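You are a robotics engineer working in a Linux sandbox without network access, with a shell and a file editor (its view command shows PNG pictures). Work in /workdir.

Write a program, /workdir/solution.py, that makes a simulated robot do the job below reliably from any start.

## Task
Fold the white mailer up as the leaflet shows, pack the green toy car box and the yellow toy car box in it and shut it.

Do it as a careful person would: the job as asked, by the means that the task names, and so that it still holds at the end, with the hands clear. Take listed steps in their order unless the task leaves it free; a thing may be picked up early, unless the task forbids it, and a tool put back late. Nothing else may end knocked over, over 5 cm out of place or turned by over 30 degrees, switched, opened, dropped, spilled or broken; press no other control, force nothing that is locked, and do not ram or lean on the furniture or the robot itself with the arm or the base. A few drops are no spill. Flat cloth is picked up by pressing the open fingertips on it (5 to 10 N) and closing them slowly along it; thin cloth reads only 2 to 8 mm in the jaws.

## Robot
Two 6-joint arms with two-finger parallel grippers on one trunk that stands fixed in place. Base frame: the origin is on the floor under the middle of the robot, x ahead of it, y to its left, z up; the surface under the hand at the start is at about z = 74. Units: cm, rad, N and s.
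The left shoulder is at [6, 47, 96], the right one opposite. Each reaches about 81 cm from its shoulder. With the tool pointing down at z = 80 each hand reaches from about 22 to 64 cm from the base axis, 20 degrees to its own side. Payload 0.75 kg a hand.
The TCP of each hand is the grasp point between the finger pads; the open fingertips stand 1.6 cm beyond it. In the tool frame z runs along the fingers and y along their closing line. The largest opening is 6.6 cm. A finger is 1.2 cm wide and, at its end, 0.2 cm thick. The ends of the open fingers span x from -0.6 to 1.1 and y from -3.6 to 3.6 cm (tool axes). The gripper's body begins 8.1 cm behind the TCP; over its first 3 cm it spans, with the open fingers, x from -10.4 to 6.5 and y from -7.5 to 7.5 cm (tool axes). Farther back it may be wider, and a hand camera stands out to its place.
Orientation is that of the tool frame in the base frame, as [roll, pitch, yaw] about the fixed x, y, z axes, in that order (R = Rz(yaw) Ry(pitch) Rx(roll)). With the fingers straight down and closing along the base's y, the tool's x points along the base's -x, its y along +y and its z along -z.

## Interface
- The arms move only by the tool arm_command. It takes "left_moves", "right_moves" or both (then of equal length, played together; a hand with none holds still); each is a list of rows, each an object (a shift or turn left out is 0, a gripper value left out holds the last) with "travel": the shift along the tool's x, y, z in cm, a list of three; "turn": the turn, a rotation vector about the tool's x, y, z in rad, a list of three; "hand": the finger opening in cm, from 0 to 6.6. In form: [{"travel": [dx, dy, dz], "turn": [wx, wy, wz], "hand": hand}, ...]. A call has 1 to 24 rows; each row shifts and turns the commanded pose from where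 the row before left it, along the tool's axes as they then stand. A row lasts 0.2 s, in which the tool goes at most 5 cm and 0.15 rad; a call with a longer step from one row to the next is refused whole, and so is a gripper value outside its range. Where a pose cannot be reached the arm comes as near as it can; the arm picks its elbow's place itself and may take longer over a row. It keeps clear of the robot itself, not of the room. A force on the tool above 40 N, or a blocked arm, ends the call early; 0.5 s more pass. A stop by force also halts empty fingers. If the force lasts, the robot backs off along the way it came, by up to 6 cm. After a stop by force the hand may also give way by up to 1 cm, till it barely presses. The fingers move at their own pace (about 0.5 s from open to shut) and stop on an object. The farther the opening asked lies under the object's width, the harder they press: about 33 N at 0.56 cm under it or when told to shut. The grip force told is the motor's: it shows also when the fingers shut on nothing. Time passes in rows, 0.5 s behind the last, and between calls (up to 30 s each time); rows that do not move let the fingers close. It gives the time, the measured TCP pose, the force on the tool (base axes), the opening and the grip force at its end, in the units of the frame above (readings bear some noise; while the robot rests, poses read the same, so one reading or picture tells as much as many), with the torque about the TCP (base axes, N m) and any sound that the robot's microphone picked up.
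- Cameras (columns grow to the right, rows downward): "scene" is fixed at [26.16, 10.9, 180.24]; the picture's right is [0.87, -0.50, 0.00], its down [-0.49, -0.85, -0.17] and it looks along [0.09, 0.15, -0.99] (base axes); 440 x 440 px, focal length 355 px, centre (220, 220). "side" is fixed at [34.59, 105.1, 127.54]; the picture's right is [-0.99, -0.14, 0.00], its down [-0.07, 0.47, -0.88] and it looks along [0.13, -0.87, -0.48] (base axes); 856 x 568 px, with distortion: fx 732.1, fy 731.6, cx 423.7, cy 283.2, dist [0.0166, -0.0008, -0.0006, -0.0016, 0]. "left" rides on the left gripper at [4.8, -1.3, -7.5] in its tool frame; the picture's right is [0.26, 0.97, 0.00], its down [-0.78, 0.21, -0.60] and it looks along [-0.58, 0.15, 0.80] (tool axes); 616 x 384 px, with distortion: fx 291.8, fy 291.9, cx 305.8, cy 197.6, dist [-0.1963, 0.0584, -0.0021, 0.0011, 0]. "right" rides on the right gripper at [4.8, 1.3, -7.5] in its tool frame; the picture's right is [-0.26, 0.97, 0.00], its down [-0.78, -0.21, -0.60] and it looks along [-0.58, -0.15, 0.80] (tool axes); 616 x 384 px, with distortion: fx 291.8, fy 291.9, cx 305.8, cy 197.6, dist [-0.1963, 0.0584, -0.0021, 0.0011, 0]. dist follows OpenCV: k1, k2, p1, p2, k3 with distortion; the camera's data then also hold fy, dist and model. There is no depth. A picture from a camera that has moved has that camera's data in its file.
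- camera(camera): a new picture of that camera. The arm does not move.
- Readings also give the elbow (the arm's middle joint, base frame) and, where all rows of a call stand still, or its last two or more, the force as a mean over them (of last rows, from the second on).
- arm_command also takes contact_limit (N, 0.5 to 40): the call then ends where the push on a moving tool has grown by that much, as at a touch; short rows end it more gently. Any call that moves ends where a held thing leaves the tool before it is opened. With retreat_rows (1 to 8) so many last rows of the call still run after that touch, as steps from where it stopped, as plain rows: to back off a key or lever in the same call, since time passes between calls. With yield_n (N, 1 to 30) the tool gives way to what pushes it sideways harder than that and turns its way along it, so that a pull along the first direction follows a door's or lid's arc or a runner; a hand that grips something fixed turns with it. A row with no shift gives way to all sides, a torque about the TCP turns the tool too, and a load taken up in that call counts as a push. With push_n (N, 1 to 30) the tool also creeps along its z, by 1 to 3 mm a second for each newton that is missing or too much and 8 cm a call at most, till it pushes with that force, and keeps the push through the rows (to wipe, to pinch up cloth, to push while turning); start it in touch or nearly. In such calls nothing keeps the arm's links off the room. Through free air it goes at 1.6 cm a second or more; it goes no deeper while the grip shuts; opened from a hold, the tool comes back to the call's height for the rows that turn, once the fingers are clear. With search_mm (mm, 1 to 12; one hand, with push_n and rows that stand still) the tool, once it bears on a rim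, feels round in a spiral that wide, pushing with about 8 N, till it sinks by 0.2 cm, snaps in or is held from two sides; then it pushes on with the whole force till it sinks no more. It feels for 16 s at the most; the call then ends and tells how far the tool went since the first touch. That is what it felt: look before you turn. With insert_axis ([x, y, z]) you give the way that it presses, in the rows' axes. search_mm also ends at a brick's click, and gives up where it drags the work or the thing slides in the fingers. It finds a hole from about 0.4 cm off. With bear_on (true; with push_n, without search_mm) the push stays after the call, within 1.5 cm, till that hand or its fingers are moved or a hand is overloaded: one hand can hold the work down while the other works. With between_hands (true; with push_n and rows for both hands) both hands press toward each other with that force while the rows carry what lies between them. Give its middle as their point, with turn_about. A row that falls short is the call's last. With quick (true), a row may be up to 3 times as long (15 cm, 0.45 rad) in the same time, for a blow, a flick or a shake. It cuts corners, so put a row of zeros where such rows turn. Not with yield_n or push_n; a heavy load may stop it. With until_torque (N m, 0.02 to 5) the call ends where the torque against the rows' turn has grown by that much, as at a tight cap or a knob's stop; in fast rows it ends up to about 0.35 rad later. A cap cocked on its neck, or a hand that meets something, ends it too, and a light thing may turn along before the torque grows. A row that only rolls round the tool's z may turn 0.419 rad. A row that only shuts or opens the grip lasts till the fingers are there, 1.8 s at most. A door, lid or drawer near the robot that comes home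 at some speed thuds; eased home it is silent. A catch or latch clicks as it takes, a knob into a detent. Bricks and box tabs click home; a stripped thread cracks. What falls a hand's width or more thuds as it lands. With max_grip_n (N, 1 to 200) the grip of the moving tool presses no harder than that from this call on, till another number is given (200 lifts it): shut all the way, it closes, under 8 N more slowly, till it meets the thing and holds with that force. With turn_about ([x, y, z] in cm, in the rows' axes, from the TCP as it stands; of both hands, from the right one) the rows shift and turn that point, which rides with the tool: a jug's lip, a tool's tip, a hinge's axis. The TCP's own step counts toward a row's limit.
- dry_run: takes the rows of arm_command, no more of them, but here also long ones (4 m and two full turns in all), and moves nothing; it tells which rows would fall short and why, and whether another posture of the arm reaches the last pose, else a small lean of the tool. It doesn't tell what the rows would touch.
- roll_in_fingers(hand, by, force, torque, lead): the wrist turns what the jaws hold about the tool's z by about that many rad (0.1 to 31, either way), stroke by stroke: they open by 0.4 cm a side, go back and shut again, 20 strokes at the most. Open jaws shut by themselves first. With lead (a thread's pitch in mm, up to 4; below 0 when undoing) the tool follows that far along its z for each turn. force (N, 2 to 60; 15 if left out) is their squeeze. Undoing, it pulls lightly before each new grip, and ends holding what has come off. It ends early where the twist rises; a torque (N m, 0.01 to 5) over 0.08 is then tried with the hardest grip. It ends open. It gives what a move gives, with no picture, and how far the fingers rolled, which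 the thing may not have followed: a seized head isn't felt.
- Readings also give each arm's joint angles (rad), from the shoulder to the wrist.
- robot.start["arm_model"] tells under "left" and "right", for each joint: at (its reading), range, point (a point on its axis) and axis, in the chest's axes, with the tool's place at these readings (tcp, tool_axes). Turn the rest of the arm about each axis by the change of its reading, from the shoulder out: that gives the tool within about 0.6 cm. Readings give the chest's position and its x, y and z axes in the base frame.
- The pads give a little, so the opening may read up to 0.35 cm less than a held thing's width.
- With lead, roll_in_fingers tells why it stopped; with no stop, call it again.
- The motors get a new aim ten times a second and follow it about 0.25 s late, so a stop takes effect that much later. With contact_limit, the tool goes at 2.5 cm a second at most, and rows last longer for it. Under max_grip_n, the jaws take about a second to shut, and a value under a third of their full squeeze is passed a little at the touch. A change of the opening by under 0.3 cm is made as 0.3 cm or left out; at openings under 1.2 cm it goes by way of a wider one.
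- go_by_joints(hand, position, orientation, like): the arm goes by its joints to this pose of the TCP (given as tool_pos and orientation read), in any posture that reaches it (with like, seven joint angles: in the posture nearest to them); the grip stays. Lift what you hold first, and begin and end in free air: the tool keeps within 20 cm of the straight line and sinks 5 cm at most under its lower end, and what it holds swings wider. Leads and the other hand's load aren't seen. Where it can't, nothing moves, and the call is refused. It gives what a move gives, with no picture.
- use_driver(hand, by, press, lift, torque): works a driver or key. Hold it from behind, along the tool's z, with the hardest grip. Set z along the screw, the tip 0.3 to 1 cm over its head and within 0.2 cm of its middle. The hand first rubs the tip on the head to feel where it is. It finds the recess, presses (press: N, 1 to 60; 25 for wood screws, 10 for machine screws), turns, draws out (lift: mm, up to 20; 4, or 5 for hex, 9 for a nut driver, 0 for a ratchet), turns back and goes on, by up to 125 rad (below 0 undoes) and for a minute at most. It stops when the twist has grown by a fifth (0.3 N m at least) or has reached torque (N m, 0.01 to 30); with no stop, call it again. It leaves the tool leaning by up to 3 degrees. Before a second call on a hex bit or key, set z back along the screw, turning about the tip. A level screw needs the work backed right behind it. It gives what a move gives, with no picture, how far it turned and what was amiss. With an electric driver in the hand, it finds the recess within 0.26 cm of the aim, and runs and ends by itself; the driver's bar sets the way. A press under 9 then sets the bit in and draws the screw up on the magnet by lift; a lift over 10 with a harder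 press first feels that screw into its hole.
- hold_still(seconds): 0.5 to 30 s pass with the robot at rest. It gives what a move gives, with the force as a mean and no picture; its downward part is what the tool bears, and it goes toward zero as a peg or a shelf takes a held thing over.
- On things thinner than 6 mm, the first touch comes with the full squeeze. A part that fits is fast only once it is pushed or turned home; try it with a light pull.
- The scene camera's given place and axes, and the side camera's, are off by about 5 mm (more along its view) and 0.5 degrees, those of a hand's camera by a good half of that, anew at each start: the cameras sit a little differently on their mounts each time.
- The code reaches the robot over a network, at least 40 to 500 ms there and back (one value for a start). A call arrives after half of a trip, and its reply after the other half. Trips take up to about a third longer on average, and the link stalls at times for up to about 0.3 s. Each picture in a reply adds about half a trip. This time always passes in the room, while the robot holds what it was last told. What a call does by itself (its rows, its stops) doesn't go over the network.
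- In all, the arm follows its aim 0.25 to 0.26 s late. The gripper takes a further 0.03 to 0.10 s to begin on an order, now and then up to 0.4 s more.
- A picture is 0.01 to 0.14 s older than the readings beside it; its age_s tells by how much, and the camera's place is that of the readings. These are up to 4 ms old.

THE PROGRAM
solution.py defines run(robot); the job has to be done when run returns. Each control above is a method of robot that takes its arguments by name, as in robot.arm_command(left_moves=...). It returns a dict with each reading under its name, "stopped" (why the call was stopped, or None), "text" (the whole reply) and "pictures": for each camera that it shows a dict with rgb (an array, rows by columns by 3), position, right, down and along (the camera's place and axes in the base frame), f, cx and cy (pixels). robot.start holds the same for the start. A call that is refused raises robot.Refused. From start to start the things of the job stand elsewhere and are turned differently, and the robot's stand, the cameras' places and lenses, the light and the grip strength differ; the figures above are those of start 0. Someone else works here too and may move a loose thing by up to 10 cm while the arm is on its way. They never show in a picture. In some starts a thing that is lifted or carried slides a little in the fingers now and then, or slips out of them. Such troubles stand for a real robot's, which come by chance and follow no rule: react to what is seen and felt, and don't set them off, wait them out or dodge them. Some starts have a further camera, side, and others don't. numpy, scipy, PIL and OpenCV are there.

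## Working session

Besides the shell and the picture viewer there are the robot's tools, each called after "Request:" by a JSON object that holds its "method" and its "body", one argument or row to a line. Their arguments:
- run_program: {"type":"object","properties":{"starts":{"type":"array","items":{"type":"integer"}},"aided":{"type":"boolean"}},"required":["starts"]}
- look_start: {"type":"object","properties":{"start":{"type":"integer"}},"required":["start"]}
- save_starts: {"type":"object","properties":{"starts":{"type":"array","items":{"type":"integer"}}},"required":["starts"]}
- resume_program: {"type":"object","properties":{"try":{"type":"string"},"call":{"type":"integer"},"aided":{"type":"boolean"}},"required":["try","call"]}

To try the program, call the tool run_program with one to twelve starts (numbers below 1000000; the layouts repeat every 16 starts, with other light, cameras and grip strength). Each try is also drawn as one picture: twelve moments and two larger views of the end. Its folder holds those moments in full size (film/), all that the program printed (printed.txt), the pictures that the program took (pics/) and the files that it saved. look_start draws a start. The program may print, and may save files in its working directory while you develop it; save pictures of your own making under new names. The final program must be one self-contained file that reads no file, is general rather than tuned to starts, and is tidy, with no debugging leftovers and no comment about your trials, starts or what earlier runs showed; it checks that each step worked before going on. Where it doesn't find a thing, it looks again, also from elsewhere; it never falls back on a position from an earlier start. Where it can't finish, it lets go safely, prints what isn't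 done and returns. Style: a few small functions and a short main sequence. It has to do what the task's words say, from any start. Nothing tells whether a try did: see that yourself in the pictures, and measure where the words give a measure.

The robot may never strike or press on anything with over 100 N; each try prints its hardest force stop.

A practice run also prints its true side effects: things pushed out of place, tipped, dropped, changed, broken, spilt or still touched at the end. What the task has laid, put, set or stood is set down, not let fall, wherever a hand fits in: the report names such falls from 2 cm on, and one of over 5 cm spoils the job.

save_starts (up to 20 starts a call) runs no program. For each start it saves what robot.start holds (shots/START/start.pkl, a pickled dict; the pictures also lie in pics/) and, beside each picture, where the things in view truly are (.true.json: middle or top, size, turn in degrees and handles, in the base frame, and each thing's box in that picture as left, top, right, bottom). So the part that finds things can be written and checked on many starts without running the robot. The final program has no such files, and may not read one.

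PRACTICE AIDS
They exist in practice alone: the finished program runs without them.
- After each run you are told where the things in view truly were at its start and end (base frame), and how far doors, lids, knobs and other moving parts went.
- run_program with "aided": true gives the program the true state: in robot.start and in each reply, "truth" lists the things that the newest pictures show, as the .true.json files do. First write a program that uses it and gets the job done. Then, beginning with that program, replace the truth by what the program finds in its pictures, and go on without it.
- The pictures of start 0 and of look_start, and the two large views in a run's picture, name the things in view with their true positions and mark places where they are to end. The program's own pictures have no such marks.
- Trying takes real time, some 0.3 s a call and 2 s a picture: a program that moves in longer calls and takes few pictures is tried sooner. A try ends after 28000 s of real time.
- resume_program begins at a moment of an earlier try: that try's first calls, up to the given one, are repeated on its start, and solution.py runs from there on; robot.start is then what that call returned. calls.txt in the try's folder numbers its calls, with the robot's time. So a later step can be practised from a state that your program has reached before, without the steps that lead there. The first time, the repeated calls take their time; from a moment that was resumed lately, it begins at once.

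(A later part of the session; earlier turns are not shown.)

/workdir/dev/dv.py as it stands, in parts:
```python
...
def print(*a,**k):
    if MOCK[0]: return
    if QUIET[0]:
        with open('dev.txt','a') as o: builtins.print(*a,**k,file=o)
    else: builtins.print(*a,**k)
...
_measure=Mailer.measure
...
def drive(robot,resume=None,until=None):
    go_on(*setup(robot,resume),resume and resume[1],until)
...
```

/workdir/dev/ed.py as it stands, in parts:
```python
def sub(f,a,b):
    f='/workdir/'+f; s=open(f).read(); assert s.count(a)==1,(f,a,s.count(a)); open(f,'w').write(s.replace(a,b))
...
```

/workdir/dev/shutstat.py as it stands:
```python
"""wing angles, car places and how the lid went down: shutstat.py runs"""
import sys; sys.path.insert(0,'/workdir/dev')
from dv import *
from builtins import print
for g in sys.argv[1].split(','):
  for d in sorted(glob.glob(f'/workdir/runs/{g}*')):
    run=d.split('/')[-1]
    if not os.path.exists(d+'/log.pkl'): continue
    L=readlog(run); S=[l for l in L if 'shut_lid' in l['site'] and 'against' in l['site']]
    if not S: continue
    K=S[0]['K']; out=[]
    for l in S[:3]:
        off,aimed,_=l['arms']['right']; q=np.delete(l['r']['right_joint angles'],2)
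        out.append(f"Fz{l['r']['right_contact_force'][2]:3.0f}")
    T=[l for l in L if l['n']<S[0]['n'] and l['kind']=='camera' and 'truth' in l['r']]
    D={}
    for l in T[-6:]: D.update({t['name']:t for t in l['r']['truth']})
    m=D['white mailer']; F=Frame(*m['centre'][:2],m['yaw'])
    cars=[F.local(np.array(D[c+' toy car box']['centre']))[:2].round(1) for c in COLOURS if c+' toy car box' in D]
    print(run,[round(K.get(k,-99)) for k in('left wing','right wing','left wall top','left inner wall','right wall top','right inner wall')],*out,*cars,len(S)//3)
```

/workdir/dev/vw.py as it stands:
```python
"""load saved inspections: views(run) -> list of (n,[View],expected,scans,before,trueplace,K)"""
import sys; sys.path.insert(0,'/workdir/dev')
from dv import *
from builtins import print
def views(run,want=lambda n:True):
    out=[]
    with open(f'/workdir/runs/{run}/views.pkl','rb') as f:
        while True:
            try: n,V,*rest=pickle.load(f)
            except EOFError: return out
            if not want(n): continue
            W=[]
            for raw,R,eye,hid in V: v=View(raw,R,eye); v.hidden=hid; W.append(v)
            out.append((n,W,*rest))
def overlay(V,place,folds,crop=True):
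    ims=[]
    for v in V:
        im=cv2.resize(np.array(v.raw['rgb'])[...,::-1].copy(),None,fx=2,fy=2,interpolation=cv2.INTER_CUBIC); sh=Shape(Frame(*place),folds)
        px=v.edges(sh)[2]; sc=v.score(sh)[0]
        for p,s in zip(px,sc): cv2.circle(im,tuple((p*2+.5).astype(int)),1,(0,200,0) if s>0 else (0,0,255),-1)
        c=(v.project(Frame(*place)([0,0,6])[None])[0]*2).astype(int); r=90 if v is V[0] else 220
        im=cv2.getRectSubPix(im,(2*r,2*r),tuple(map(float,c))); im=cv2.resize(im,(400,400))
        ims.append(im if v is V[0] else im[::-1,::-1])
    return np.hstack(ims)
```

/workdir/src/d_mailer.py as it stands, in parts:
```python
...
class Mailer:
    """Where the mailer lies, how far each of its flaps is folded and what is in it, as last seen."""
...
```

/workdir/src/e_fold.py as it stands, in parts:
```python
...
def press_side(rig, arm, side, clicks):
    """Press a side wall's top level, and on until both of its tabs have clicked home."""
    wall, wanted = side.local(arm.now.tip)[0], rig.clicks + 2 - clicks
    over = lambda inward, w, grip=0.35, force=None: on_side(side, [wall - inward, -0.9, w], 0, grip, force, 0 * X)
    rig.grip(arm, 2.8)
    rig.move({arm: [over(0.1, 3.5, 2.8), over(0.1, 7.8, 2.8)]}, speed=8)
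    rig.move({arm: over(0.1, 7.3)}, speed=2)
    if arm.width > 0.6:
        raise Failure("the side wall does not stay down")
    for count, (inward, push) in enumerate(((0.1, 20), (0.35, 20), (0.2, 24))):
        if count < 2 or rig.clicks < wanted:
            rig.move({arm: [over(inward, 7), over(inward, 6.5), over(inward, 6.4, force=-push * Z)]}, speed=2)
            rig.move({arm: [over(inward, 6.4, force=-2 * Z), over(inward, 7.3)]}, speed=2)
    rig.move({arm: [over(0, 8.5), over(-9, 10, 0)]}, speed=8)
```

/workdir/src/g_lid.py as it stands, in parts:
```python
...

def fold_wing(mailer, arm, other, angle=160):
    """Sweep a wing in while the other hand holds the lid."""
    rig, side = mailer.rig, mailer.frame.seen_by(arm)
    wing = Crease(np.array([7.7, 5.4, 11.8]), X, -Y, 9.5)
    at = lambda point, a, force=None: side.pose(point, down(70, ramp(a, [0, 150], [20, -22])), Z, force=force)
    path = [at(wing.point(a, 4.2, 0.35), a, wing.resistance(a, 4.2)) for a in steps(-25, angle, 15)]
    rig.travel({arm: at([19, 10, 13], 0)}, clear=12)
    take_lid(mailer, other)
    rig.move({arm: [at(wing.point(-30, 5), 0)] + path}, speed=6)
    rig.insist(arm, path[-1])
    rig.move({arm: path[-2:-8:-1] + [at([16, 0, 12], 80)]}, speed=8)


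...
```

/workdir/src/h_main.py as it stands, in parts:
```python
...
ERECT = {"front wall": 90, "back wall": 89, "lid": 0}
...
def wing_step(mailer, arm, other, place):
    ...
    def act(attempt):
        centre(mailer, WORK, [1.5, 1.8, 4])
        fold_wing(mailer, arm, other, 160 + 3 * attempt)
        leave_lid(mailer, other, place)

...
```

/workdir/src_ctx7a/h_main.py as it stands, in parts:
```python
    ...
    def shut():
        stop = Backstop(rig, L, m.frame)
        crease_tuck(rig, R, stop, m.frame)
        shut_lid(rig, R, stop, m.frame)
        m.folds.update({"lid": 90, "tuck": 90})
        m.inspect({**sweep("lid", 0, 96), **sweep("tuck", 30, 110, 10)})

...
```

```bash
cd /workdir && python - <<'E'
import sys; sys.path.insert(0,'dev')
from ed import *
sub('src/e_fold.py','''enumerate(((0.1, 20), (0.35, 20), (0.2, 24))):
        if count < 2 or''','''enumerate(((0.1, 20), (0.35, 20), (0.55, 20), (0.2, 24))):
        if count < 3 or''')
sub('src/h_main.py','160 + 3 * attempt','164 + 2 * attempt')
sub('src/g_lid.py','def fold_wing(mailer, arm, other, angle=160):','def fold_wing(mailer, arm, other, angle):')
E
grep MARK runs/071_start58/dev.txt | tr '\n' ' '
cat > solution.py <<'E'
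import sys; sys.path.insert(0,'/workdir/dev')
from dv import *
def run(robot): drive(robot,('071_start58','rraise'))
E
```

```text
MARK survey1 21 MARK parkg 24 MARK parky 47 MARK fetch 90 MARK survey2 128 MARK front 161 MARK back 220 MARK rears 254 MARK lears 292 MARK rraise 320 MARK rside 383 MARK lraise 413 MARK lside 477 MARK green 510 MARK yellow 549 MARK lwing 579 MARK rwing 609 MARK shut 653 
```

Request:
{"method": "resume_program", "body": {
  "try": "071_start58",
  "call": 320,
  "aided": true
}}

```text
start 58: the program ran to its end; ended at 1363 s after 342 calls; force stops 0; side effects: none; picture: runs/072_start58/film.png
truly, at the start (base frame, cm): white mailer middle [37.5, 20.2, 74.1], turned -113.0 degrees; green toy car box middle [31.6, 41.8, 74.9], turned -13.0 degrees; white mailer inside top [37.9, 20.1, 74.3], turned -113.0 degrees; yellow toy car box middle [40.3, -11.3, 74.9], turned 17.0 degrees; white mailer right inner wall middle [30.2, 3.1, 74.1], turned to 0.0 degrees (shut 90.0, open 0.0); white mailer right wall top middle [31.5, 6.2, 74.1], turned to 0.0 degrees (shut 90.0, open 0.0); white mailer right outer wall middle [32.8, 9.3, 74.1], turned to -0.0 degrees (shut 90.0, open 0.0); white mailer right front ear middle [25.6, 13.5, 74.1], turned to -0.0 degrees (shut 90.0, open 0.0); white mailer right back ear middle [40.9, 7.0, 74.1], turned to 0.0 degrees (shut 90.0, open 0.0); white mailer left front ear middle [34.2, 33.5, 74.1], turned to -0.0 degrees (shut 90.0, open 0.0); white mailer left wall top middle [43.6, 34.3, 74.1], turned to 0.0 degrees (shut 90.0, open 0.0); white mailer left inner wall middle [44.9, 37.3, 74.1], turned to 0.0 degrees (shut 90.0, open 0.0); white mailer left outer wall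 middle [42.3, 31.2, 74.1], turned to -0.0 degrees (shut 90.0, open 0.0); white mailer front wall middle [29.8, 23.5, 74.1], turned to 0.0 degrees (shut 90.0, open 0.0); white mailer right lid wing middle [49.0, 4.5, 74.1], turned to 0.0 degrees (shut 90.0, open 0.0); white mailer back wall middle [45.3, 16.9, 74.1], turned to -0.0 degrees (shut 90.0, open 0.0)
truly, at the end (base frame, cm): white mailer middle [38.0, 1.9, 74.1], turned -89.0 degrees; green toy car box middle [38.3, 4.8, 75.2], turned 180.0 degrees; white mailer inside top [38.4, 2.0, 74.3], turned -89.0 degrees; yellow toy car box middle [38.2, -0.5, 75.2], turned 1.0 degrees; white mailer right wall top middle [38.1, -6.6, 80.2], turned to 91.4 degrees (shut 90.0, open 0.0); white mailer right outer wall middle [38.1, -6.9, 77.2], turned to 89.6 degrees (shut 90.0, open 0.0); white mailer right lid wing middle [38.2, -5.8, 77.8], turned to 89.7 degrees (shut 90.0, open 0.0); white mailer right inner wall middle [38.1, -6.2, 77.2], turned to 87.9 degrees (shut 90.0, open 0.0); white mailer right front ear middle [35.1, -6.6, 77.1], turned to 89.5 degrees (shut 90.0, open 0.0); white mailer right back ear middle [41.1, -6.5, 77.0], turned to 89.5 degrees (shut 90.0, open 0.0); white mailer left wall top middle [37.9, 10.5, 80.2], turned to 93.6 degrees (shut 90.0, open 0.0); white mailer left outer wall middle [37.9, 10.8, 77.2], turned to 89.6 degrees (shut 90.0, open 0.0); white mailer left back ear middle [40.8, 10.5, 77.0], turned to 89.5 degrees (shut 90.0, open 0.0); white mailer left front ear middle [34.8, 10.4, 77.1], turned to 89.5 degrees (shut 90.0, open 0.0); white mailer left inner wall middle [37.9, 10.1, 77.2], turned to 85.7 degrees (shut 90.0, open 0.0); white mailer left lid wing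 middle [38.0, 9.7, 77.8], turned to 89.1 degrees (shut 90.0, open 0.0)
truly, parts that move: white mailer right inner wall turns from 90 (shut) to 0 (open) degrees: 0 at the start, -0.1 to 110 on the way, 87.9 at the end; white mailer right wall top turns from 90 (shut) to 0 (open) degrees: 0 at the start, 0 to 92.7 on the way, 91.4 at the end; white mailer right outer wall turns from 90 (shut) to 0 (open) degrees: -0 at the start, -0 to 90.8 on the way, 89.6 at the end; white mailer right front ear turns from 90 (shut) to 0 (open) degrees: -0 at the start, -57.5 to 172 on the way, 89.5 at the end; white mailer right back ear turns from 90 (shut) to 0 (open) degrees: 0 at the start, -47.1 to 171.8 on the way, 89.5 at the end; white mailer left front ear turns from 90 (shut) to 0 (open) degrees: -0 at the start, -57.5 to 172 on the way, 89.5 at the end; white mailer left wall top turns from 90 (shut) to 0 (open) degrees: 0 at the start, 0 to 99 on the way, 93.6 at the end; white mailer left inner wall turns from 90 (shut) to 0 (open) degrees: 0 at the start, 0 to 107.2 on the way, 85.7 at the end
```

```bash
cd /workdir && python dev/summ.py 072; python dev/shutstat.py 072; cp solution_065.py solution.py
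```

```text
072_start58 roll[91,51,23,92,61] s s k2 close[90,80,100,86,86] press[90,92,88,88,88] [37.8 5 -91] lfe91 lbe92 fw88 bw88 riw88 rwt92 <rside 392> flick liw7/8 raise[0,10,8,88,88] [37.8 5.2 -91] lwt10 liw8 low26 <lraise 420> roll[90,54,20,91,88] k2 close[90,81,99,89,88] press[90,94,86,90,89] [38.2 4.8 -90] lwt94 liw86 <lside 484> [38.2 4.8 -90] <green 516> [38.2 4.9 -90] <yellow 558> [38.3 4.8 -90] lwg89 <lwing 588> [37.7 2.3 -90] rwg90-5 <rwing 618> s [38 1.9 -89] l91-5 t-1+108 <shut 662>
072_start58 [89, 90, 94, 86, 91, 88] Fz  1 Fz  3 Fz  6 [-2.7  0.4] [2.5 0.2] 1
```

```bash
cd /workdir && cat > /tmp/a.py <<'E'
import sys; sys.path.insert(0,'/workdir/dev')
from dv import *
from builtins import print
for d in sorted(glob.glob('/workdir/runs/07[12]*')):
    st=pickle.load(open(d+'/state/shut.pkl','rb')); f=st['mailer'][1]
    print(d[-11:],[round(f[k],1) for k in('back wall','lid','tuck','front wall')],round(f['back wall']+f['lid'],1))
E
python /tmp/a.py; ls -la runs/068_start41/ | grep pkl
cat > /tmp/b.py <<'E'
import sys; sys.path.insert(0,'/workdir/dev')
from vw import *
import dv
for n,V,exp,scans,(pl,fo),tp,K in views('068_start41',lambda n:n>650):
    m=Mailer(None); m.place,m.folds=pl,dict(fo); dv._measure(m,V,{**ERECT,**exp},scans); f=m.folds
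    print(n,[round(f[k],1) for k in('back wall','lid','tuck','front wall')],round(f['back wall']+f['lid'],1),round(K['back wall']+K['lid'],1))
E
OMP_NUM_THREADS=1 python /tmp/b.py
```

```text
071_start41 [np.float64(90.7), np.float64(86.4), np.float64(110.0), np.float64(89.5)] 177.1
071_start50 [np.float64(90.6), np.float64(86.6), np.float64(93.1), np.float64(89.1)] 177.2
071_start51 [np.float64(90.4), np.float64(87.0), np.float64(110.6), np.float64(89.8)] 177.4
071_start52 [np.float64(90.2), np.float64(87.5), np.float64(94.9), np.float64(90.2)] 177.7
071_start53 [np.float64(90.2), np.float64(87.1), np.float64(110.0), np.float64(89.4)] 177.3
071_start54 [np.float64(90.9), np.float64(86.6), np.float64(102.2), np.float64(89.3)] 177.5
071_start56 [np.float64(90.9), np.float64(87.1), np.float64(87.3), np.float64(89.0)] 178.0
071_start57 [np.float64(90.5), np.float64(86.7), np.float64(105.8), np.float64(90.3)] 177.2
071_start58 [np.float64(90.7), np.float64(86.6), np.float64(110.9), np.float64(89.7)] 177.3
071_start59 [np.float64(90.5), np.float64(86.6), np.float64(86.9), np.float64(89.6)] 177.0
071_start60 [np.float64(90.4), np.float64(87.1), np.float64(84.0), np.float64(89.9)] 177.5
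071_start62 [np.float64(90.7), np.float64(86.7), np.float64(105.0), np.float64(88.7)] 177.5
072_start58 [np.float64(90.8), np.float64(86.6), np.float64(107.5), np.float64(89.7)] 177.4
-rw-r--r--   1 agent agent   899606 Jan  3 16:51 log.pkl
-rw-r--r--   1 agent agent 13351136 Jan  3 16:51 views.pkl
663 [np.float64(90.5), np.float64(82.5), np.float64(111.5), np.float64(88.4)] 173.0 172.5
693 [np.float64(91.1), np.float64(81.7), np.float64(112.2), np.float64(90.9)] 172.8 172.5
721 [np.float64(90.4), np.float64(82.5), np.float64(109.1), np.float64(92.5)] 172.9 172.5
753 [np.float64(91.2), np.float64(82.1), np.float64(108.7), np.float64(90.1)] 173.3 172.5
```

```bash
cd /workdir && cat dev/build.sh && bash dev/build.sh && cp -r src src_ctx13b && cp solution.py solution_073.py && grep -n "open(\|pickle\|truth\|import " solution.py
```

```text
#!/bin/bash
cd /workdir; cat src/[a-h]_*.py > solution.py
python - <<'P'
import re,ast,collections
s=open('/workdir/solution.py').read(); t=ast.parse(s)
names=collections.Counter(re.findall(r'[A-Za-z_]\w*',s))
print('once:',[n for n in {x.name for x in ast.walk(t) if isinstance(x,(ast.FunctionDef,ast.ClassDef))}|{x.id for x in ast.walk(t) if isinstance(x,ast.Name) and isinstance(x.ctx,ast.Store)}|{x.attr for x in ast.walk(t) if isinstance(x,ast.Attribute) and isinstance(x.ctx,ast.Store)}|{a.asname or a.name for x in ast.walk(t) if isinstance(x,(ast.Import,ast.ImportFrom)) for a in x.names} if names[n]==1])
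L=s.split('\n'); print(len(L),'lines; over 120:',[(i+1,len(l)) for i,l in enumerate(L) if len(l)>120])
P
once: ['__call__']
1759 lines; over 120: []
2:import re
3:from collections import namedtuple
4:from contextlib import suppress
5:from copy import copy
6:from functools import partial
8:import cv2
9:import numpy as np
10:from scipy.ndimage import gaussian_filter, map_coordinates
11:from scipy.optimize import least_squares
12:from scipy.spatial.distance import cdist
13:from scipy.spatial.transform import Rotation
```

Request:
{"method": "run_program", "body": {
  "starts": [63,64,65,66,67,68,69,70,71,72,73,77]
}}

```text
start 63: the program ran to its end; ended at 1399 s after 681 calls; force stops 0; side effects: none; picture: runs/073_start63/film.png
truly, at the start (base frame, cm): white mailer middle [33.2, 21.7, 74.1], turned -116.0 degrees; green toy car box middle [27.2, 47.6, 74.9], turned 12.0 degrees; white mailer inside top [33.5, 21.5, 74.3], turned -116.0 degrees; yellow toy car box middle [37.9, -6.8, 74.9], turned -40.0 degrees; white mailer right inner wall middle [25.1, 4.9, 74.1], turned to 0.0 degrees (shut 90.0, open 0.0); white mailer right wall top middle [26.6, 7.9, 74.1], turned to 0.0 degrees (shut 90.0, open 0.0); white mailer right outer wall middle [28.0, 10.9, 74.1], turned to -0.0 degrees (shut 90.0, open 0.0); white mailer right back ear middle [36.0, 8.3, 74.1], turned to 0.0 degrees (shut 90.0, open 0.0); white mailer right front ear middle [21.0, 15.5, 74.1], turned to -0.0 degrees (shut 90.0, open 0.0); white mailer right lid wing middle [44.0, 5.5, 74.1], turned to 0.0 degrees (shut 90.0, open 0.0); white mailer left front ear middle [30.4, 35.1, 74.1], turned to -0.0 degrees (shut 90.0, open 0.0); white mailer left wall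 top middle [39.8, 35.5, 74.1], turned to 0.0 degrees (shut 90.0, open 0.0); white mailer left outer wall middle [38.3, 32.4, 74.1], turned to -0.0 degrees (shut 90.0, open 0.0); white mailer left inner wall middle [41.2, 38.5, 74.1], turned to 0.0 degrees (shut 90.0, open 0.0); white mailer back wall middle [40.8, 18.0, 74.1], turned to -0.0 degrees (shut 90.0, open 0.0); white mailer front wall middle [25.6, 25.3, 74.1], turned to 0.0 degrees (shut 90.0, open 0.0)
truly, at the end (base frame, cm): white mailer middle [36.6, 2.0, 74.1], turned -90.0 degrees; green toy car box middle [36.9, 5.1, 75.2], turned -178.0 degrees; white mailer inside top [37.0, 2.0, 74.3], turned -90.0 degrees; yellow toy car box middle [36.9, -0.6, 75.2], turned 2.0 degrees; white mailer right wall top middle [36.7, -6.5, 80.3], turned to 88.7 degrees (shut 90.0, open 0.0); white mailer right outer wall middle [36.7, -6.9, 77.2], turned to 89.5 degrees (shut 90.0, open 0.0); white mailer right inner wall middle [36.7, -6.2, 77.3], turned to 90.6 degrees (shut 90.0, open 0.0); white mailer right lid wing middle [36.8, -5.8, 77.8], turned to 89.0 degrees (shut 90.0, open 0.0); white mailer right back ear middle [39.7, -6.5, 77.0], turned to 89.5 degrees (shut 90.0, open 0.0); white mailer right front ear middle [33.6, -6.6, 77.1], turned to 89.5 degrees (shut 90.0, open 0.0); white mailer left wall top middle [36.6, 10.5, 80.2], turned to 93.7 degrees (shut 90.0, open 0.0); white mailer left outer wall middle [36.5, 10.8, 77.2], turned to 89.6 degrees (shut 90.0, open 0.0); white mailer left back ear middle [39.5, 10.5, 77.0], turned to 89.5 degrees (shut 90.0, open 0.0); white mailer left inner wall middle [36.6, 10.1, 77.2], turned to 85.6 degrees (shut 90.0, open 0.0); white mailer left lid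 wing middle [36.7, 9.7, 77.8], turned to 89.0 degrees (shut 90.0, open 0.0); white mailer left front ear middle [33.5, 10.5, 77.1], turned to 89.5 degrees (shut 90.0, open 0.0)
truly, parts that move: white mailer right inner wall turns from 90 (shut) to 0 (open) degrees: 0 at the start, -0.1 to 109.8 on the way, 90.6 at the end; white mailer right wall top turns from 90 (shut) to 0 (open) degrees: 0 at the start, 0 to 97.5 on the way, 88.7 at the end; white mailer right outer wall turns from 90 (shut) to 0 (open) degrees: -0 at the start, -0 to 90.6 on the way, 89.5 at the end; white mailer right back ear turns from 90 (shut) to 0 (open) degrees: 0 at the start, -48.3 to 172 on the way, 89.5 at the end; white mailer right front ear turns from 90 (shut) to 0 (open) degrees: -0 at the start, -74.2 to 172 on the way, 89.5 at the end; white mailer right lid wing turns from 90 (shut) to 0 (open) degrees: 0 at the start, 0 to 164.2 on the way, 89 at the end; white mailer left front ear turns from 90 (shut) to 0 (open) degrees: -0 at the start, -74.2 to 172 on the way, 89.5 at the end; white mailer left wall top turns from 90 (shut) to 0 (open) degrees: 0 at the start, 0 to 98.5 on the way, 93.7 at the end
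The mailer is folded, packed and shut.

start 64: the program ran to its end; ended at 1643 s after 725 calls; force stops 0; side effects: none; picture: runs/073_start64/film.png
truly, at the start (base frame, cm): white mailer middle [40.4, 23.9, 74.1], turned -54.0 degrees; green toy car box middle [39.7, 47.3, 74.9], turned 12.0 degrees; white mailer inside top [40.7, 24.2, 74.3], turned -54.0 degrees; yellow toy car box middle [40.3, -9.4, 74.9], turned 18.0 degrees; white mailer right front ear middle [40.1, 10.2, 74.1], turned to -0.0 degrees (shut 90.0, open 0.0); white mailer front wall middle [33.6, 18.9, 74.1], turned to 0.0 degrees (shut 90.0, open 0.0); white mailer right outer wall middle [47.4, 14.3, 74.1], turned to -0.0 degrees (shut 90.0, open 0.0); white mailer right wall top middle [49.4, 11.6, 74.1], turned to 0.0 degrees (shut 90.0, open 0.0); white mailer right inner wall middle [51.4, 8.9, 74.1], turned to 0.0 degrees (shut 90.0, open 0.0); white mailer left front ear middle [27.2, 27.8, 74.1], turned to -0.0 degrees (shut 90.0, open 0.0); white mailer left inner wall middle [29.3, 38.9, 74.1], turned to 0.0 degrees (shut 90.0, open 0.0); white mailer left wall top middle [31.3, 36.2, 74.1], turned to 0.0 degrees (shut 90.0, open 0.0); white mailer left outer wall middle [33.3, 33.5, 74.1], turned to -0.0 degrees (shut 90.0, open 0.0); white mailer right back ear middle [53.5, 20.1, 74.1], turned to 0.0 degrees (shut 90.0, open 0.0); white mailer left back ear middle [40.6, 37.6, 74.1], turned to 0.0 degrees (shut 90.0, open 0.0); white mailer back wall middle [47.2, 29.0, 74.1], turned to -0.0 degrees (shut 90.0, open 0.0)
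truly, at the end (base frame, cm): white mailer middle [37.1, 1.5, 74.1], turned -89.0 degrees; green toy car box middle [37.7, 4.0, 75.2], turned -179.0 degrees; white mailer inside top [37.5, 1.5, 74.3], turned -89.0 degrees; yellow toy car box middle [37.7, -1.4, 75.2], turned 1.0 degrees; white mailer right wall top middle [37.2, -7.0, 80.2], turned to 93.6 degrees (shut 90.0, open 0.0); white mailer right outer wall middle [37.2, -7.3, 77.2], turned to 89.6 degrees (shut 90.0, open 0.0); white mailer right back ear middle [40.2, -6.9, 77.0], turned to 89.5 degrees (shut 90.0, open 0.0); white mailer right inner wall middle [37.2, -6.6, 77.2], turned to 85.7 degrees (shut 90.0, open 0.0); white mailer right lid wing middle [37.3, -6.1, 77.8], turned to 91.1 degrees (shut 90.0, open 0.0); white mailer right front ear middle [34.2, -7.0, 77.1], turned to 89.5 degrees (shut 90.0, open 0.0); white mailer left wall top middle [37.0, 10.1, 80.2], turned to 93.0 degrees (shut 90.0, open 0.0); white mailer left outer wall middle [37.0, 10.4, 77.2], turned to 89.6 degrees (shut 90.0, open 0.0); white mailer left back ear middle [40.0, 10.1, 77.0], turned to 89.5 degrees (shut 90.0, open 0.0); white mailer left inner wall middle [37.0, 9.7, 77.2], turned to 86.3 degrees (shut 90.0, open 0.0); white mailer left front ear middle [33.9, 10.0, 77.1], turned to 89.5 degrees (shut 90.0, open 0.0); white mailer left lid wing middle [37.1, 9.1, 77.8], turned to 94.1 degrees (shut 90.0, open 0.0)
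truly, parts that move: white mailer right front ear turns from 90 (shut) to 0 (open) degrees: -0 at the start, -76.6 to 172 on the way, 89.5 at the end; white mailer front wall turns from 90 (shut) to 0 (open) degrees: 0 at the start, 0 to 161 on the way, 89.2 at the end; white mailer right outer wall turns from 90 (shut) to 0 (open) degrees: -0 at the start, -0 to 90.5 on the way, 89.6 at the end; white mailer right wall top turns from 90 (shut) to 0 (open) degrees: 0 at the start, 0 to 97.8 on the way, 93.6 at the end; white mailer right inner wall turns from 90 (shut) to 0 (open) degrees: 0 at the start, -0.1 to 101.6 on the way, 85.7 at the end; white mailer left front ear turns from 90 (shut) to 0 (open) degrees: -0 at the start, -76.6 to 172 on the way, 89.5 at the end; white mailer left inner wall turns from 90 (shut) to 0 (open) degrees: 0 at the start, 0 to 109.5 on the way, 86.3 at the end; white mailer left wall top turns from 90 (shut) to 0 (open) degrees: 0 at the start, 0 to 98.8 on the way, 93 at the end
fold the front wall up: the wall's edge slipped off the finger
The mailer is folded, packed and shut.

start 65: the program ran to its end; ended at 1516 s after 733 calls; force stops 0; side effects: none; picture: runs/073_start65/film.png
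truly, at the start (base frame, cm): white mailer middle [35.4, 20.0, 74.1], turned -120.0 degrees; green toy car box middle [44.7, 44.6, 74.9], turned 2.0 degrees; white mailer inside top [35.7, 19.8, 74.3], turned -120.0 degrees; yellow toy car box middle [40.4, -9.4, 74.9], turned -13.0 degrees; white mailer right inner wall middle [26.0, 3.9, 74.1], turned to 0.0 degrees (shut 90.0, open 0.0); white mailer right wall top middle [27.7, 6.8, 74.1], turned to 0.0 degrees (shut 90.0, open 0.0); white mailer right outer wall middle [29.4, 9.7, 74.1], turned to -0.0 degrees (shut 90.0, open 0.0); white mailer right back ear middle [37.1, 6.4, 74.1], turned to 0.0 degrees (shut 90.0, open 0.0); white mailer left front ear middle [33.7, 33.6, 74.1], turned to -0.0 degrees (shut 90.0, open 0.0); white mailer left inner wall middle [44.7, 36.1, 74.1], turned to 0.0 degrees (shut 90.0, open 0.0); white mailer left wall top middle [43.1, 33.2, 74.1], turned to 0.0 degrees (shut 90.0, open 0.0); white mailer right front ear middle [22.7, 14.8, 74.1], turned to -0.0 degrees (shut 90.0, open 0.0); white mailer left outer wall middle [41.4, 30.3, 74.1], turned to -0.0 degrees (shut 90.0, open 0.0); white mailer right lid wing middle [44.9, 3.0, 74.1], turned to 0.0 degrees (shut 90.0, open 0.0); white mailer back wall middle [42.7, 15.8, 74.1], turned to -0.0 degrees (shut 90.0, open 0.0); white mailer front wall middle [28.1, 24.3, 74.1], turned to 0.0 degrees (shut 90.0, open 0.0)
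truly, at the end (base frame, cm): white mailer middle [36.6, 2.7, 74.1], turned -89.0 degrees; green toy car box middle [36.9, 5.5, 75.2], turned -179.0 degrees; white mailer inside top [37.0, 2.7, 74.3], turned -89.0 degrees; yellow toy car box middle [37.0, 0.1, 75.2], turned 1.0 degrees; white mailer right wall top middle [36.7, -5.8, 80.2], turned to 92.7 degrees (shut 90.0, open 0.0); white mailer right outer wall middle [36.7, -6.1, 77.2], turned to 89.6 degrees (shut 90.0, open 0.0); white mailer right lid wing middle [36.8, -5.0, 77.8], turned to 89.0 degrees (shut 90.0, open 0.0); white mailer right inner wall middle [36.7, -5.4, 77.2], turned to 86.6 degrees (shut 90.0, open 0.0); white mailer right back ear middle [39.6, -5.8, 77.0], turned to 89.5 degrees (shut 90.0, open 0.0); white mailer left wall top middle [36.5, 11.2, 80.2], turned to 92.9 degrees (shut 90.0, open 0.0); white mailer left outer wall middle [36.5, 11.6, 77.2], turned to 89.6 degrees (shut 90.0, open 0.0); white mailer left back ear middle [39.5, 11.2, 77.0], turned to 89.5 degrees (shut 90.0, open 0.0); white mailer left inner wall middle [36.5, 10.8, 77.2], turned to 86.4 degrees (shut 90.0, open 0.0); white mailer left lid wing middle [36.6, 10.4, 77.8], turned to 89.0 degrees (shut 90.0, open 0.0); white mailer left front ear middle [33.5, 11.2, 77.1], turned to 89.5 degrees (shut 90.0, open 0.0); white mailer lid middle [36.6, 2.7, 80.0], turned to 91.3 degrees (shut 90.0, open 0.0)
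truly, parts that move: white mailer right inner wall turns from 90 (shut) to 0 (open) degrees: 0 at the start, -0.1 to 110.4 on the way, 86.6 at the end; white mailer right wall top turns from 90 (shut) to 0 (open) degrees: 0 at the start, 0 to 92.9 on the way, 92.7 at the end; white mailer right outer wall turns from 90 (shut) to 0 (open) degrees: -0 at the start, -0 to 90.5 on the way, 89.6 at the end; white mailer right back ear turns from 90 (shut) to 0 (open) degrees: 0 at the start, -47.2 to 172 on the way, 89.5 at the end; white mailer left front ear turns from 90 (shut) to 0 (open) degrees: -0 at the start, -52.5 to 172 on the way, 89.5 at the end; white mailer left inner wall turns from 90 (shut) to 0 (open) degrees: 0 at the start, 0 to 109.8 on the way, 86.4 at the end; white mailer left wall top turns from 90 (shut) to 0 (open) degrees: 0 at the start, 0 to 99 on the way, 92.9 at the end; white mailer right front ear turns from 90 (shut) to 0 (open) degrees: -0 at the start, -52.5 to 171.1 on the way, 89.5 at the end
fold the front wall up: the wall's edge slipped off the finger
fold the front wall up: the wall's edge slipped off the finger
The mailer is folded, packed and shut.

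start 66: the program ran to its end; ended at 1578 s after 683 calls; force stops 0; side effects: none; picture: runs/073_start66/film.png
truly, at the start (base frame, cm): white mailer middle [37.0, 20.6, 74.1], turned -117.0 degrees; green toy car box middle [27.5, 44.4, 74.9], turned 25.0 degrees; white mailer inside top [37.3, 20.4, 74.3], turned -117.0 degrees; yellow toy car box middle [40.1, -10.9, 74.9], turned -9.0 degrees; white mailer right inner wall middle [28.7, 4.0, 74.1], turned to 0.0 degrees (shut 90.0, open 0.0); white mailer right wall top middle [30.2, 6.9, 74.1], turned to 0.0 degrees (shut 90.0, open 0.0); white mailer right back ear middle [39.6, 7.2, 74.1], turned to 0.0 degrees (shut 90.0, open 0.0); white mailer right outer wall middle [31.7, 10.0, 74.1], turned to -0.0 degrees (shut 90.0, open 0.0); white mailer left front ear middle [34.4, 34.0, 74.1], turned to -0.0 degrees (shut 90.0, open 0.0); white mailer left inner wall middle [45.3, 37.3, 74.1], turned to 0.0 degrees (shut 90.0, open 0.0); white mailer right lid wing middle [47.6, 4.2, 74.1], turned to 0.0 degrees (shut 90.0, open 0.0); white mailer left wall top middle [43.8, 34.3, 74.1], turned to 0.0 degrees (shut 90.0, open 0.0); white mailer left outer wall middle [42.3, 31.3, 74.1], turned to -0.0 degrees (shut 90.0, open 0.0); white mailer right front ear middle [24.7, 14.6, 74.1], turned to -0.0 degrees (shut 90.0, open 0.0); white mailer back wall middle [44.6, 16.8, 74.1], turned to -0.0 degrees (shut 90.0, open 0.0); white mailer lid middle [52.0, 13.1, 74.1], turned to -0.0 degrees (shut 90.0, open 0.0)
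truly, at the end (base frame, cm): white mailer middle [36.5, 2.1, 74.1], turned -91.0 degrees; green toy car box middle [36.8, 4.9, 75.2], turned 179.0 degrees; white mailer inside top [36.9, 2.1, 74.3], turned -91.0 degrees; yellow toy car box middle [37.0, -0.5, 75.2], turned -1.0 degrees; white mailer right wall top middle [36.3, -6.4, 80.2], turned to 93.2 degrees (shut 90.0, open 0.0); white mailer right outer wall middle [36.3, -6.8, 77.2], turned to 89.6 degrees (shut 90.0, open 0.0); white mailer right back ear middle [39.3, -6.5, 77.0], turned to 89.5 degrees (shut 90.0, open 0.0); white mailer right inner wall middle [36.3, -6.1, 77.2], turned to 86.1 degrees (shut 90.0, open 0.0); white mailer right lid wing middle [36.4, -5.6, 77.8], turned to 90.8 degrees (shut 90.0, open 0.0); white mailer right front ear middle [33.3, -6.4, 77.1], turned to 89.5 degrees (shut 90.0, open 0.0); white mailer left wall top middle [36.7, 10.6, 80.2], turned to 92.9 degrees (shut 90.0, open 0.0); white mailer left outer wall middle [36.7, 10.9, 77.2], turned to 89.6 degrees (shut 90.0, open 0.0); white mailer left back ear middle [39.7, 10.5, 77.0], turned to 89.5 degrees (shut 90.0, open 0.0); white mailer left inner wall middle [36.7, 10.2, 77.2], turned to 86.4 degrees (shut 90.0, open 0.0); white mailer left front ear middle [33.7, 10.7, 77.1], turned to 89.5 degrees (shut 90.0, open 0.0); white mailer left lid wing middle [36.8, 9.8, 77.8], turned to 89.0 degrees (shut 90.0, open 0.0)
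truly, parts that move: white mailer right inner wall turns from 90 (shut) to 0 (open) degrees: 0 at the start, -0.1 to 107.7 on the way, 86.1 at the end; white mailer right wall top turns from 90 (shut) to 0 (open) degrees: 0 at the start, 0 to 98.1 on the way, 93.2 at the end; white mailer right back ear turns from 90 (shut) to 0 (open) degrees: 0 at the start, -47.3 to 172 on the way, 89.5 at the end; white mailer right outer wall turns from 90 (shut) to 0 (open) degrees: -0 at the start, -0 to 90.6 on the way, 89.6 at the end; white mailer left front ear turns from 90 (shut) to 0 (open) degrees: -0 at the start, -77.1 to 172 on the way, 89.5 at the end; white mailer left inner wall turns from 90 (shut) to 0 (open) degrees: 0 at the start, 0 to 109.5 on the way, 86.4 at the end; white mailer right lid wing turns from 90 (shut) to 0 (open) degrees: 0 at the start, 0 to 166.4 on the way, 90.8 at the end; white mailer left wall top turns from 90 (shut) to 0 (open) degrees: 0 at the start, 0 to 98.5 on the way, 92.9 at the end
fold the front wall up: the wall's edge slipped off the finger
The mailer is folded, packed and shut.

start 67: the program ran to its end; ended at 435 s after 172 calls; force stops 0; side effects: none; picture: runs/073_start67/film.png
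truly, at the start (base frame, cm): white mailer middle [33.5, 20.8, 74.1], turned -52.0 degrees; green toy car box middle [32.5, 44.2, 74.9], turned -14.0 degrees; white mailer inside top [33.8, 21.0, 74.3], turned -52.0 degrees; yellow toy car box middle [51.0, -6.8, 74.9], turned -24.0 degrees; white mailer right front ear middle [33.5, 7.1, 74.1], turned to -0.0 degrees (shut 90.0, open 0.0); white mailer front wall middle [26.8, 15.7, 74.1], turned to 0.0 degrees (shut 90.0, open 0.0); white mailer right outer wall middle [40.7, 11.4, 74.1], turned to -0.0 degrees (shut 90.0, open 0.0); white mailer right wall top middle [42.8, 8.7, 74.1], turned to 0.0 degrees (shut 90.0, open 0.0); white mailer right inner wall middle [44.8, 6.0, 74.1], turned to 0.0 degrees (shut 90.0, open 0.0); white mailer left inner wall middle [22.1, 35.5, 74.1], turned to 0.0 degrees (shut 90.0, open 0.0); white mailer left wall top middle [24.2, 32.9, 74.1], turned to 0.0 degrees (shut 90.0, open 0.0); white mailer left back ear middle [33.4, 34.5, 74.1], turned to 0.0 degrees (shut 90.0, open 0.0); white mailer left outer wall middle [26.2, 30.2, 74.1], turned to -0.0 degrees (shut 90.0, open 0.0); white mailer right back ear middle [46.7, 17.2, 74.1], turned to 0.0 degrees (shut 90.0, open 0.0); white mailer left lid wing middle [40.7, 38.9, 74.1], turned to 0.0 degrees (shut 90.0, open 0.0); white mailer left front ear middle [20.3, 24.3, 74.1], turned to -0.0 degrees (shut 90.0, open 0.0)
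truly, at the end (base frame, cm): white mailer middle [36.8, 4.9, 74.2], turned -87.0 degrees; green toy car box middle [32.5, 44.2, 74.9], turned -14.0 degrees; white mailer inside top [37.2, 4.9, 74.3], turned -87.0 degrees; yellow toy car box middle [50.4, -24.7, 74.9], turned -10.0 degrees; basket hoop middle [33.5, -38.5, 74.8], turned -90.0 degrees; press plunger middle [48.5, -40.7, 78.7], turned -90.0 degrees; white mailer right inner wall middle [37.8, -13.7, 74.2], turned to -0.0 degrees (shut 90.0, open 0.0); white mailer left inner wall middle [35.9, 23.5, 74.2], turned to -0.0 degrees (shut 90.0, open 0.0); white mailer right wall top middle [37.7, -10.4, 74.2], turned to 0.2 degrees (shut 90.0, open 0.0); white mailer left wall top middle [36.0, 20.2, 74.2], turned to 0.6 degrees (shut 90.0, open 0.0); oak stave middle [37.9, -51.9, 79.8], turned 0.0 degrees; oak stave middle [42.1, -51.9, 79.8], turned 0.0 degrees; white mailer right outer wall middle [37.5, -7.0, 74.2], turned to -0.0 degrees (shut 90.0, open 0.0); oak stave middle [33.7, -51.9, 79.8], turned 0.0 degrees; oak stave middle [46.3, -51.9, 79.8], turned 0.0 degrees; white mailer left outer wall middle [36.2, 16.8, 74.2], turned to 0.0 degrees (shut 90.0, open 0.0)
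truly, parts that move: white mailer right front ear turns from 90 (shut) to 0 (open) degrees: -0 at the start, -0 to -0 on the way, 0 at the end; white mailer front wall turns from 90 (shut) to 0 (open) degrees: 0 at the start, 0 to 0.1 on the way, 0.1 at the end; white mailer right outer wall turns from 90 (shut) to 0 (open) degrees: -0 at the start, -0 to -0 on the way, -0 at the end; white mailer right wall top turns from 90 (shut) to 0 (open) degrees: 0 at the start, 0 to 0.2 on the way, 0.2 at the end; white mailer right inner wall turns from 90 (shut) to 0 (open) degrees: 0 at the start, 0 to 0 on the way, -0 at the end; white mailer left inner wall turns from 90 (shut) to 0 (open) degrees: 0 at the start, 0 to 0 on the way, -0 at the end; white mailer left wall top turns from 90 (shut) to 0 (open) degrees: 0 at the start, 0 to 0.6 on the way, 0.6 at the end; white mailer left back ear turns from 90 (shut) to 0 (open) degrees: 0 at the start, 0 to 0 on the way, 0 at the end
move the yellow toy car box out of the way: the yellow toy car box was not picked up
Stopped: no success in 8 attempts. Not done: bring the mailer within reach of both arms; find the mailer and check the arms against it; fold the front wall up; fold the back wall up; fold the right ears in; fold the left ears in; raise the right side flap; fold the right side wall up and lock it; raise the left side flap; fold the left side wall up and lock it; pack the green toy car box; pack the yellow toy car box; fold the lid's left wing in; fold the lid's right wing in; shut the lid.

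start 68: the program ran to its end; ended at 1412 s after 650 calls; force stops 0; side effects: none; picture: runs/073_start68/film.png
truly, at the start (base frame, cm): white mailer middle [35.4, 21.0, 74.1], turned -115.0 degrees; green toy car box middle [31.1, 41.2, 74.9], turned 5.0 degrees; white mailer inside top [35.8, 20.8, 74.3], turned -115.0 degrees; yellow toy car box middle [46.2, -3.8, 74.9], turned 6.0 degrees; oak stave middle [42.1, -51.9, 79.8], turned 0.0 degrees; oak stave middle [37.9, -51.9, 79.8], turned 0.0 degrees; oak stave middle [46.3, -51.9, 79.8], turned 0.0 degrees; oak stave middle [33.7, -51.9, 79.8], turned 0.0 degrees; oak stave middle [29.5, -51.9, 79.8], turned 0.0 degrees; stave rest middle [40.0, -51.9, 75.3], turned 0.0 degrees; press plunger middle [48.5, -40.7, 78.7], turned -90.0 degrees; basket hoop middle [33.5, -38.5, 74.8], turned -90.0 degrees; white mailer left front ear middle [32.6, 34.4, 74.1], turned to -0.0 degrees (shut 90.0, open 0.0); white mailer left inner wall middle [43.4, 37.8, 74.1], turned to 0.0 degrees (shut 90.0, open 0.0); white mailer left wall top middle [42.0, 34.8, 74.1], turned to 0.0 degrees (shut 90.0, open 0.0); white mailer left outer wall middle [40.6, 31.7, 74.1], turned to -0.0 degrees (shut 90.0, open 0.0)
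truly, at the end (base frame, cm): white mailer middle [36.4, 2.7, 74.1], turned -89.0 degrees; green toy car box middle [36.9, 5.9, 75.2], turned -178.0 degrees; white mailer inside top [36.8, 2.7, 74.3], turned -89.0 degrees; yellow toy car box middle [36.5, 0.1, 75.2], turned 1.0 degrees; white mailer right wall top middle [36.5, -5.8, 80.2], turned to 92.8 degrees (shut 90.0, open 0.0); white mailer right outer wall middle [36.5, -6.2, 77.2], turned to 89.6 degrees (shut 90.0, open 0.0); white mailer right back ear middle [39.4, -5.8, 77.0], turned to 89.5 degrees (shut 90.0, open 0.0); white mailer right inner wall middle [36.5, -5.4, 77.2], turned to 86.6 degrees (shut 90.0, open 0.0); white mailer right lid wing middle [36.6, -5.0, 77.8], turned to 90.0 degrees (shut 90.0, open 0.0); white mailer right front ear middle [33.4, -5.8, 77.1], turned to 89.5 degrees (shut 90.0, open 0.0); white mailer left wall top middle [36.3, 11.2, 80.2], turned to 93.1 degrees (shut 90.0, open 0.0); white mailer left outer wall middle [36.3, 11.5, 77.2], turned to 89.6 degrees (shut 90.0, open 0.0); white mailer left back ear middle [39.2, 11.2, 77.0], turned to 89.5 degrees (shut 90.0, open 0.0); white mailer left inner wall middle [36.3, 10.8, 77.2], turned to 86.2 degrees (shut 90.0, open 0.0); white mailer left lid wing middle [36.4, 10.4, 77.8], turned to 89.0 degrees (shut 90.0, open 0.0); white mailer left front ear middle [33.2, 11.2, 77.1], turned to 89.5 degrees (shut 90.0, open 0.0)
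truly, parts that move: white mailer left front ear turns from 90 (shut) to 0 (open) degrees: -0 at the start, -68.7 to 168.2 on the way, 89.5 at the end; white mailer left inner wall turns from 90 (shut) to 0 (open) degrees: 0 at the start, 0 to 99 on the way, 86.2 at the end; white mailer left wall top turns from 90 (shut) to 0 (open) degrees: 0 at the start, 0 to 99.1 on the way, 93.1 at the end; white mailer left outer wall turns from 90 (shut) to 0 (open) degrees: -0 at the start, -0.4 to 90.4 on the way, 89.6 at the end; white mailer left back ear turns from 90 (shut) to 0 (open) degrees: 0 at the start, -14.5 to 146.5 on the way, 89.5 at the end; white mailer left lid wing turns from 90 (shut) to 0 (open) degrees: 0 at the start, 0 to 164.2 on the way, 89 at the end; white mailer back wall turns from 90 (shut) to 0 (open) degrees: -0 at the start, -0 to 138.6 on the way, 91 at the end; white mailer front wall turns from 90 (shut) to 0 (open) degrees: 0 at the start, 0 to 157.8 on the way, 89.3 at the end
The mailer is folded, packed and shut.

start 69: the program ran to its end; ended at 1355 s after 630 calls; force stops 0; side effects: none; picture: runs/073_start69/film.png
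truly, at the start (base frame, cm): white mailer middle [39.1, 21.1, 74.1], turned -56.0 degrees; green toy car box middle [35.3, 50.5, 74.9], turned -26.0 degrees; white mailer inside top [39.5, 21.3, 74.3], turned -56.0 degrees; yellow toy car box middle [39.2, -11.0, 74.9], turned -13.0 degrees; white mailer right front ear middle [38.4, 7.4, 74.1], turned to -0.0 degrees (shut 90.0, open 0.0); white mailer front wall middle [32.2, 16.4, 74.1], turned to 0.0 degrees (shut 90.0, open 0.0); white mailer right outer wall middle [45.8, 11.2, 74.1], turned to -0.0 degrees (shut 90.0, open 0.0); white mailer right wall top middle [47.7, 8.4, 74.1], turned to 0.0 degrees (shut 90.0, open 0.0); white mailer left inner wall middle [28.7, 36.5, 74.1], turned to 0.0 degrees (shut 90.0, open 0.0); white mailer left wall top middle [30.5, 33.7, 74.1], turned to 0.0 degrees (shut 90.0, open 0.0); white mailer right inner wall middle [49.6, 5.7, 74.1], turned to 0.0 degrees (shut 90.0, open 0.0); white mailer left outer wall middle [32.4, 30.9, 74.1], turned to -0.0 degrees (shut 90.0, open 0.0); white mailer left back ear middle [39.9, 34.8, 74.1], turned to 0.0 degrees (shut 90.0, open 0.0); white mailer left front ear middle [26.1, 25.4, 74.1], turned to -0.0 degrees (shut 90.0, open 0.0); white mailer left lid wing middle [47.4, 38.7, 74.1], turned to 0.0 degrees (shut 90.0, open 0.0); white mailer right back ear middle [52.1, 16.8, 74.1], turned to 0.0 degrees (shut 90.0, open 0.0)
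truly, at the end (base frame, cm): white mailer middle [37.3, 2.4, 74.1], turned -89.0 degrees; green toy car box middle [37.8, 5.3, 75.2], turned -179.0 degrees; white mailer inside top [37.7, 2.4, 74.3], turned -89.0 degrees; yellow toy car box middle [37.7, -0.6, 75.2], turned 1.0 degrees; white mailer right wall top middle [37.5, -6.1, 80.3], turned to 89.3 degrees (shut 90.0, open 0.0); white mailer right outer wall middle [37.5, -6.4, 77.2], turned to 89.5 degrees (shut 90.0, open 0.0); white mailer right inner wall middle [37.5, -5.7, 77.3], turned to 90.0 degrees (shut 90.0, open 0.0); white mailer right lid wing middle [37.6, -5.3, 77.8], turned to 89.0 degrees (shut 90.0, open 0.0); white mailer right front ear middle [34.5, -6.1, 77.1], turned to 89.5 degrees (shut 90.0, open 0.0); white mailer right back ear middle [40.5, -6.0, 77.0], turned to 89.5 degrees (shut 90.0, open 0.0); white mailer left wall top middle [37.1, 11.0, 80.3], turned to 80.8 degrees (shut 90.0, open 0.0); white mailer left outer wall middle [37.1, 11.3, 77.2], turned to 89.6 degrees (shut 90.0, open 0.0); white mailer left back ear middle [40.1, 11.0, 77.0], turned to 89.5 degrees (shut 90.0, open 0.0); white mailer left inner wall middle [37.1, 10.6, 77.4], turned to 98.5 degrees (shut 90.0, open 0.0); white mailer left lid wing middle [37.3, 10.1, 77.8], turned to 90.3 degrees (shut 90.0, open 0.0); white mailer left front ear middle [34.1, 10.9, 77.1], turned to 89.5 degrees (shut 90.0, open 0.0)
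truly, parts that move: white mailer right front ear turns from 90 (shut) to 0 (open) degrees: -0 at the start, -72.2 to 172 on the way, 89.5 at the end; white mailer front wall turns from 90 (shut) to 0 (open) degrees: 0 at the start, 0 to 159 on the way, 89.3 at the end; white mailer right outer wall turns from 90 (shut) to 0 (open) degrees: -0 at the start, -0 to 90.6 on the way, 89.5 at the end; white mailer right wall top turns from 90 (shut) to 0 (open) degrees: 0 at the start, 0 to 97.3 on the way, 89.3 at the end; white mailer left inner wall turns from 90 (shut) to 0 (open) degrees: 0 at the start, 0 to 106.7 on the way, 98.5 at the end; white mailer left wall top turns from 90 (shut) to 0 (open) degrees: 0 at the start, 0 to 98.5 on the way, 80.8 at the end; white mailer right inner wall turns from 90 (shut) to 0 (open) degrees: 0 at the start, -0.1 to 99.6 on the way, 90 at the end; white mailer left outer wall turns from 90 (shut) to 0 (open) degrees: -0 at the start, -0.1 to 90.5 on the way, 89.6 at the end
The mailer is folded, packed and shut.

start 70: the program ran to its end; ended at 1567 s after 684 calls; force stops 0; side effects: none; picture: runs/073_start70/film.png
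truly, at the start (base frame, cm): white mailer middle [34.3, 20.4, 74.1], turned -60.0 degrees; green toy car box middle [36.7, 48.3, 74.9], turned -34.0 degrees; white mailer inside top [34.7, 20.6, 74.3], turned -60.0 degrees; yellow toy car box middle [32.1, -6.8, 74.9], turned -37.0 degrees; white mailer right front ear middle [32.4, 6.9, 74.1], turned to -0.0 degrees (shut 90.0, open 0.0); white mailer front wall middle [27.0, 16.3, 74.1], turned to 0.0 degrees (shut 90.0, open 0.0); white mailer right outer wall middle [40.2, 10.1, 74.1], turned to -0.0 degrees (shut 90.0, open 0.0); white mailer right wall top middle [41.8, 7.1, 74.1], turned to 0.0 degrees (shut 90.0, open 0.0); white mailer right inner wall middle [43.5, 4.2, 74.1], turned to 0.0 degrees (shut 90.0, open 0.0); white mailer left front ear middle [21.7, 25.8, 74.1], turned to -0.0 degrees (shut 90.0, open 0.0); white mailer right back ear middle [46.9, 15.1, 74.1], turned to 0.0 degrees (shut 90.0, open 0.0); white mailer back wall middle [41.7, 24.6, 74.1], turned to -0.0 degrees (shut 90.0, open 0.0); white mailer left outer wall middle [28.4, 30.8, 74.1], turned to -0.0 degrees (shut 90.0, open 0.0); white mailer left inner wall middle [25.1, 36.6, 74.1], turned to 0.0 degrees (shut 90.0, open 0.0); white mailer left back ear middle [36.2, 34.0, 74.1], turned to 0.0 degrees (shut 90.0, open 0.0); white mailer left wall top middle [26.8, 33.7, 74.1], turned to 0.0 degrees (shut 90.0, open 0.0)
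truly, at the end (base frame, cm): white mailer middle [37.2, 1.4, 74.1], turned -90.0 degrees; green toy car box middle [37.5, 4.6, 75.2], turned -180.0 degrees; yellow toy car box middle [37.2, -0.8, 75.2], turned 0.0 degrees; white mailer right wall top middle [37.3, -7.1, 80.2], turned to 93.6 degrees (shut 90.0, open 0.0); white mailer right outer wall middle [37.3, -7.4, 77.2], turned to 89.6 degrees (shut 90.0, open 0.0); white mailer right lid wing middle [37.4, -6.3, 77.8], turned to 89.4 degrees (shut 90.0, open 0.0); white mailer right inner wall middle [37.3, -6.7, 77.2], turned to 85.7 degrees (shut 90.0, open 0.0); white mailer right back ear middle [40.2, -7.1, 77.0], turned to 89.5 degrees (shut 90.0, open 0.0); white mailer right front ear middle [34.2, -7.1, 77.1], turned to 89.5 degrees (shut 90.0, open 0.0); white mailer left wall top middle [37.2, 10.0, 80.2], turned to 93.5 degrees (shut 90.0, open 0.0); white mailer left outer wall middle [37.1, 10.3, 77.2], turned to 89.6 degrees (shut 90.0, open 0.0); white mailer left back ear middle [40.1, 10.0, 77.0], turned to 89.5 degrees (shut 90.0, open 0.0); white mailer left inner wall middle [37.2, 9.6, 77.2], turned to 85.8 degrees (shut 90.0, open 0.0); white mailer left front ear middle [34.1, 9.9, 77.1], turned to 89.5 degrees (shut 90.0, open 0.0); white mailer left lid wing middle [37.3, 9.1, 77.8], turned to 90.0 degrees (shut 90.0, open 0.0); white mailer lid middle [37.3, 1.4, 80.0], turned to 91.5 degrees (shut 90.0, open 0.0)
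truly, parts that move: white mailer right front ear turns from 90 (shut) to 0 (open) degrees: -0 at the start, -76.5 to 172 on the way, 89.5 at the end; white mailer front wall turns from 90 (shut) to 0 (open) degrees: 0 at the start, 0 to 160.9 on the way, 89.3 at the end; white mailer right outer wall turns from 90 (shut) to 0 (open) degrees: -0 at the start, -0 to 90.6 on the way, 89.6 at the end; white mailer right wall top turns from 90 (shut) to 0 (open) degrees: 0 at the start, 0 to 98.1 on the way, 93.6 at the end; white mailer right inner wall turns from 90 (shut) to 0 (open) degrees: 0 at the start, -0.1 to 109.3 on the way, 85.7 at the end; white mailer left front ear turns from 90 (shut) to 0 (open) degrees: -0 at the start, -76.5 to 172 on the way, 89.5 at the end; white mailer right back ear turns from 90 (shut) to 0 (open) degrees: 0 at the start, -47.5 to 172 on the way, 89.5 at the end; white mailer back wall turns from 90 (shut) to 0 (open) degrees: -0 at the start, -0 to 139.9 on the way, 91 at the end
The mailer is folded, packed and shut.

start 71: the program ran to its end; ended at 1308 s after 608 calls; force stops 0; side effects: none; picture: runs/073_start71/film.png
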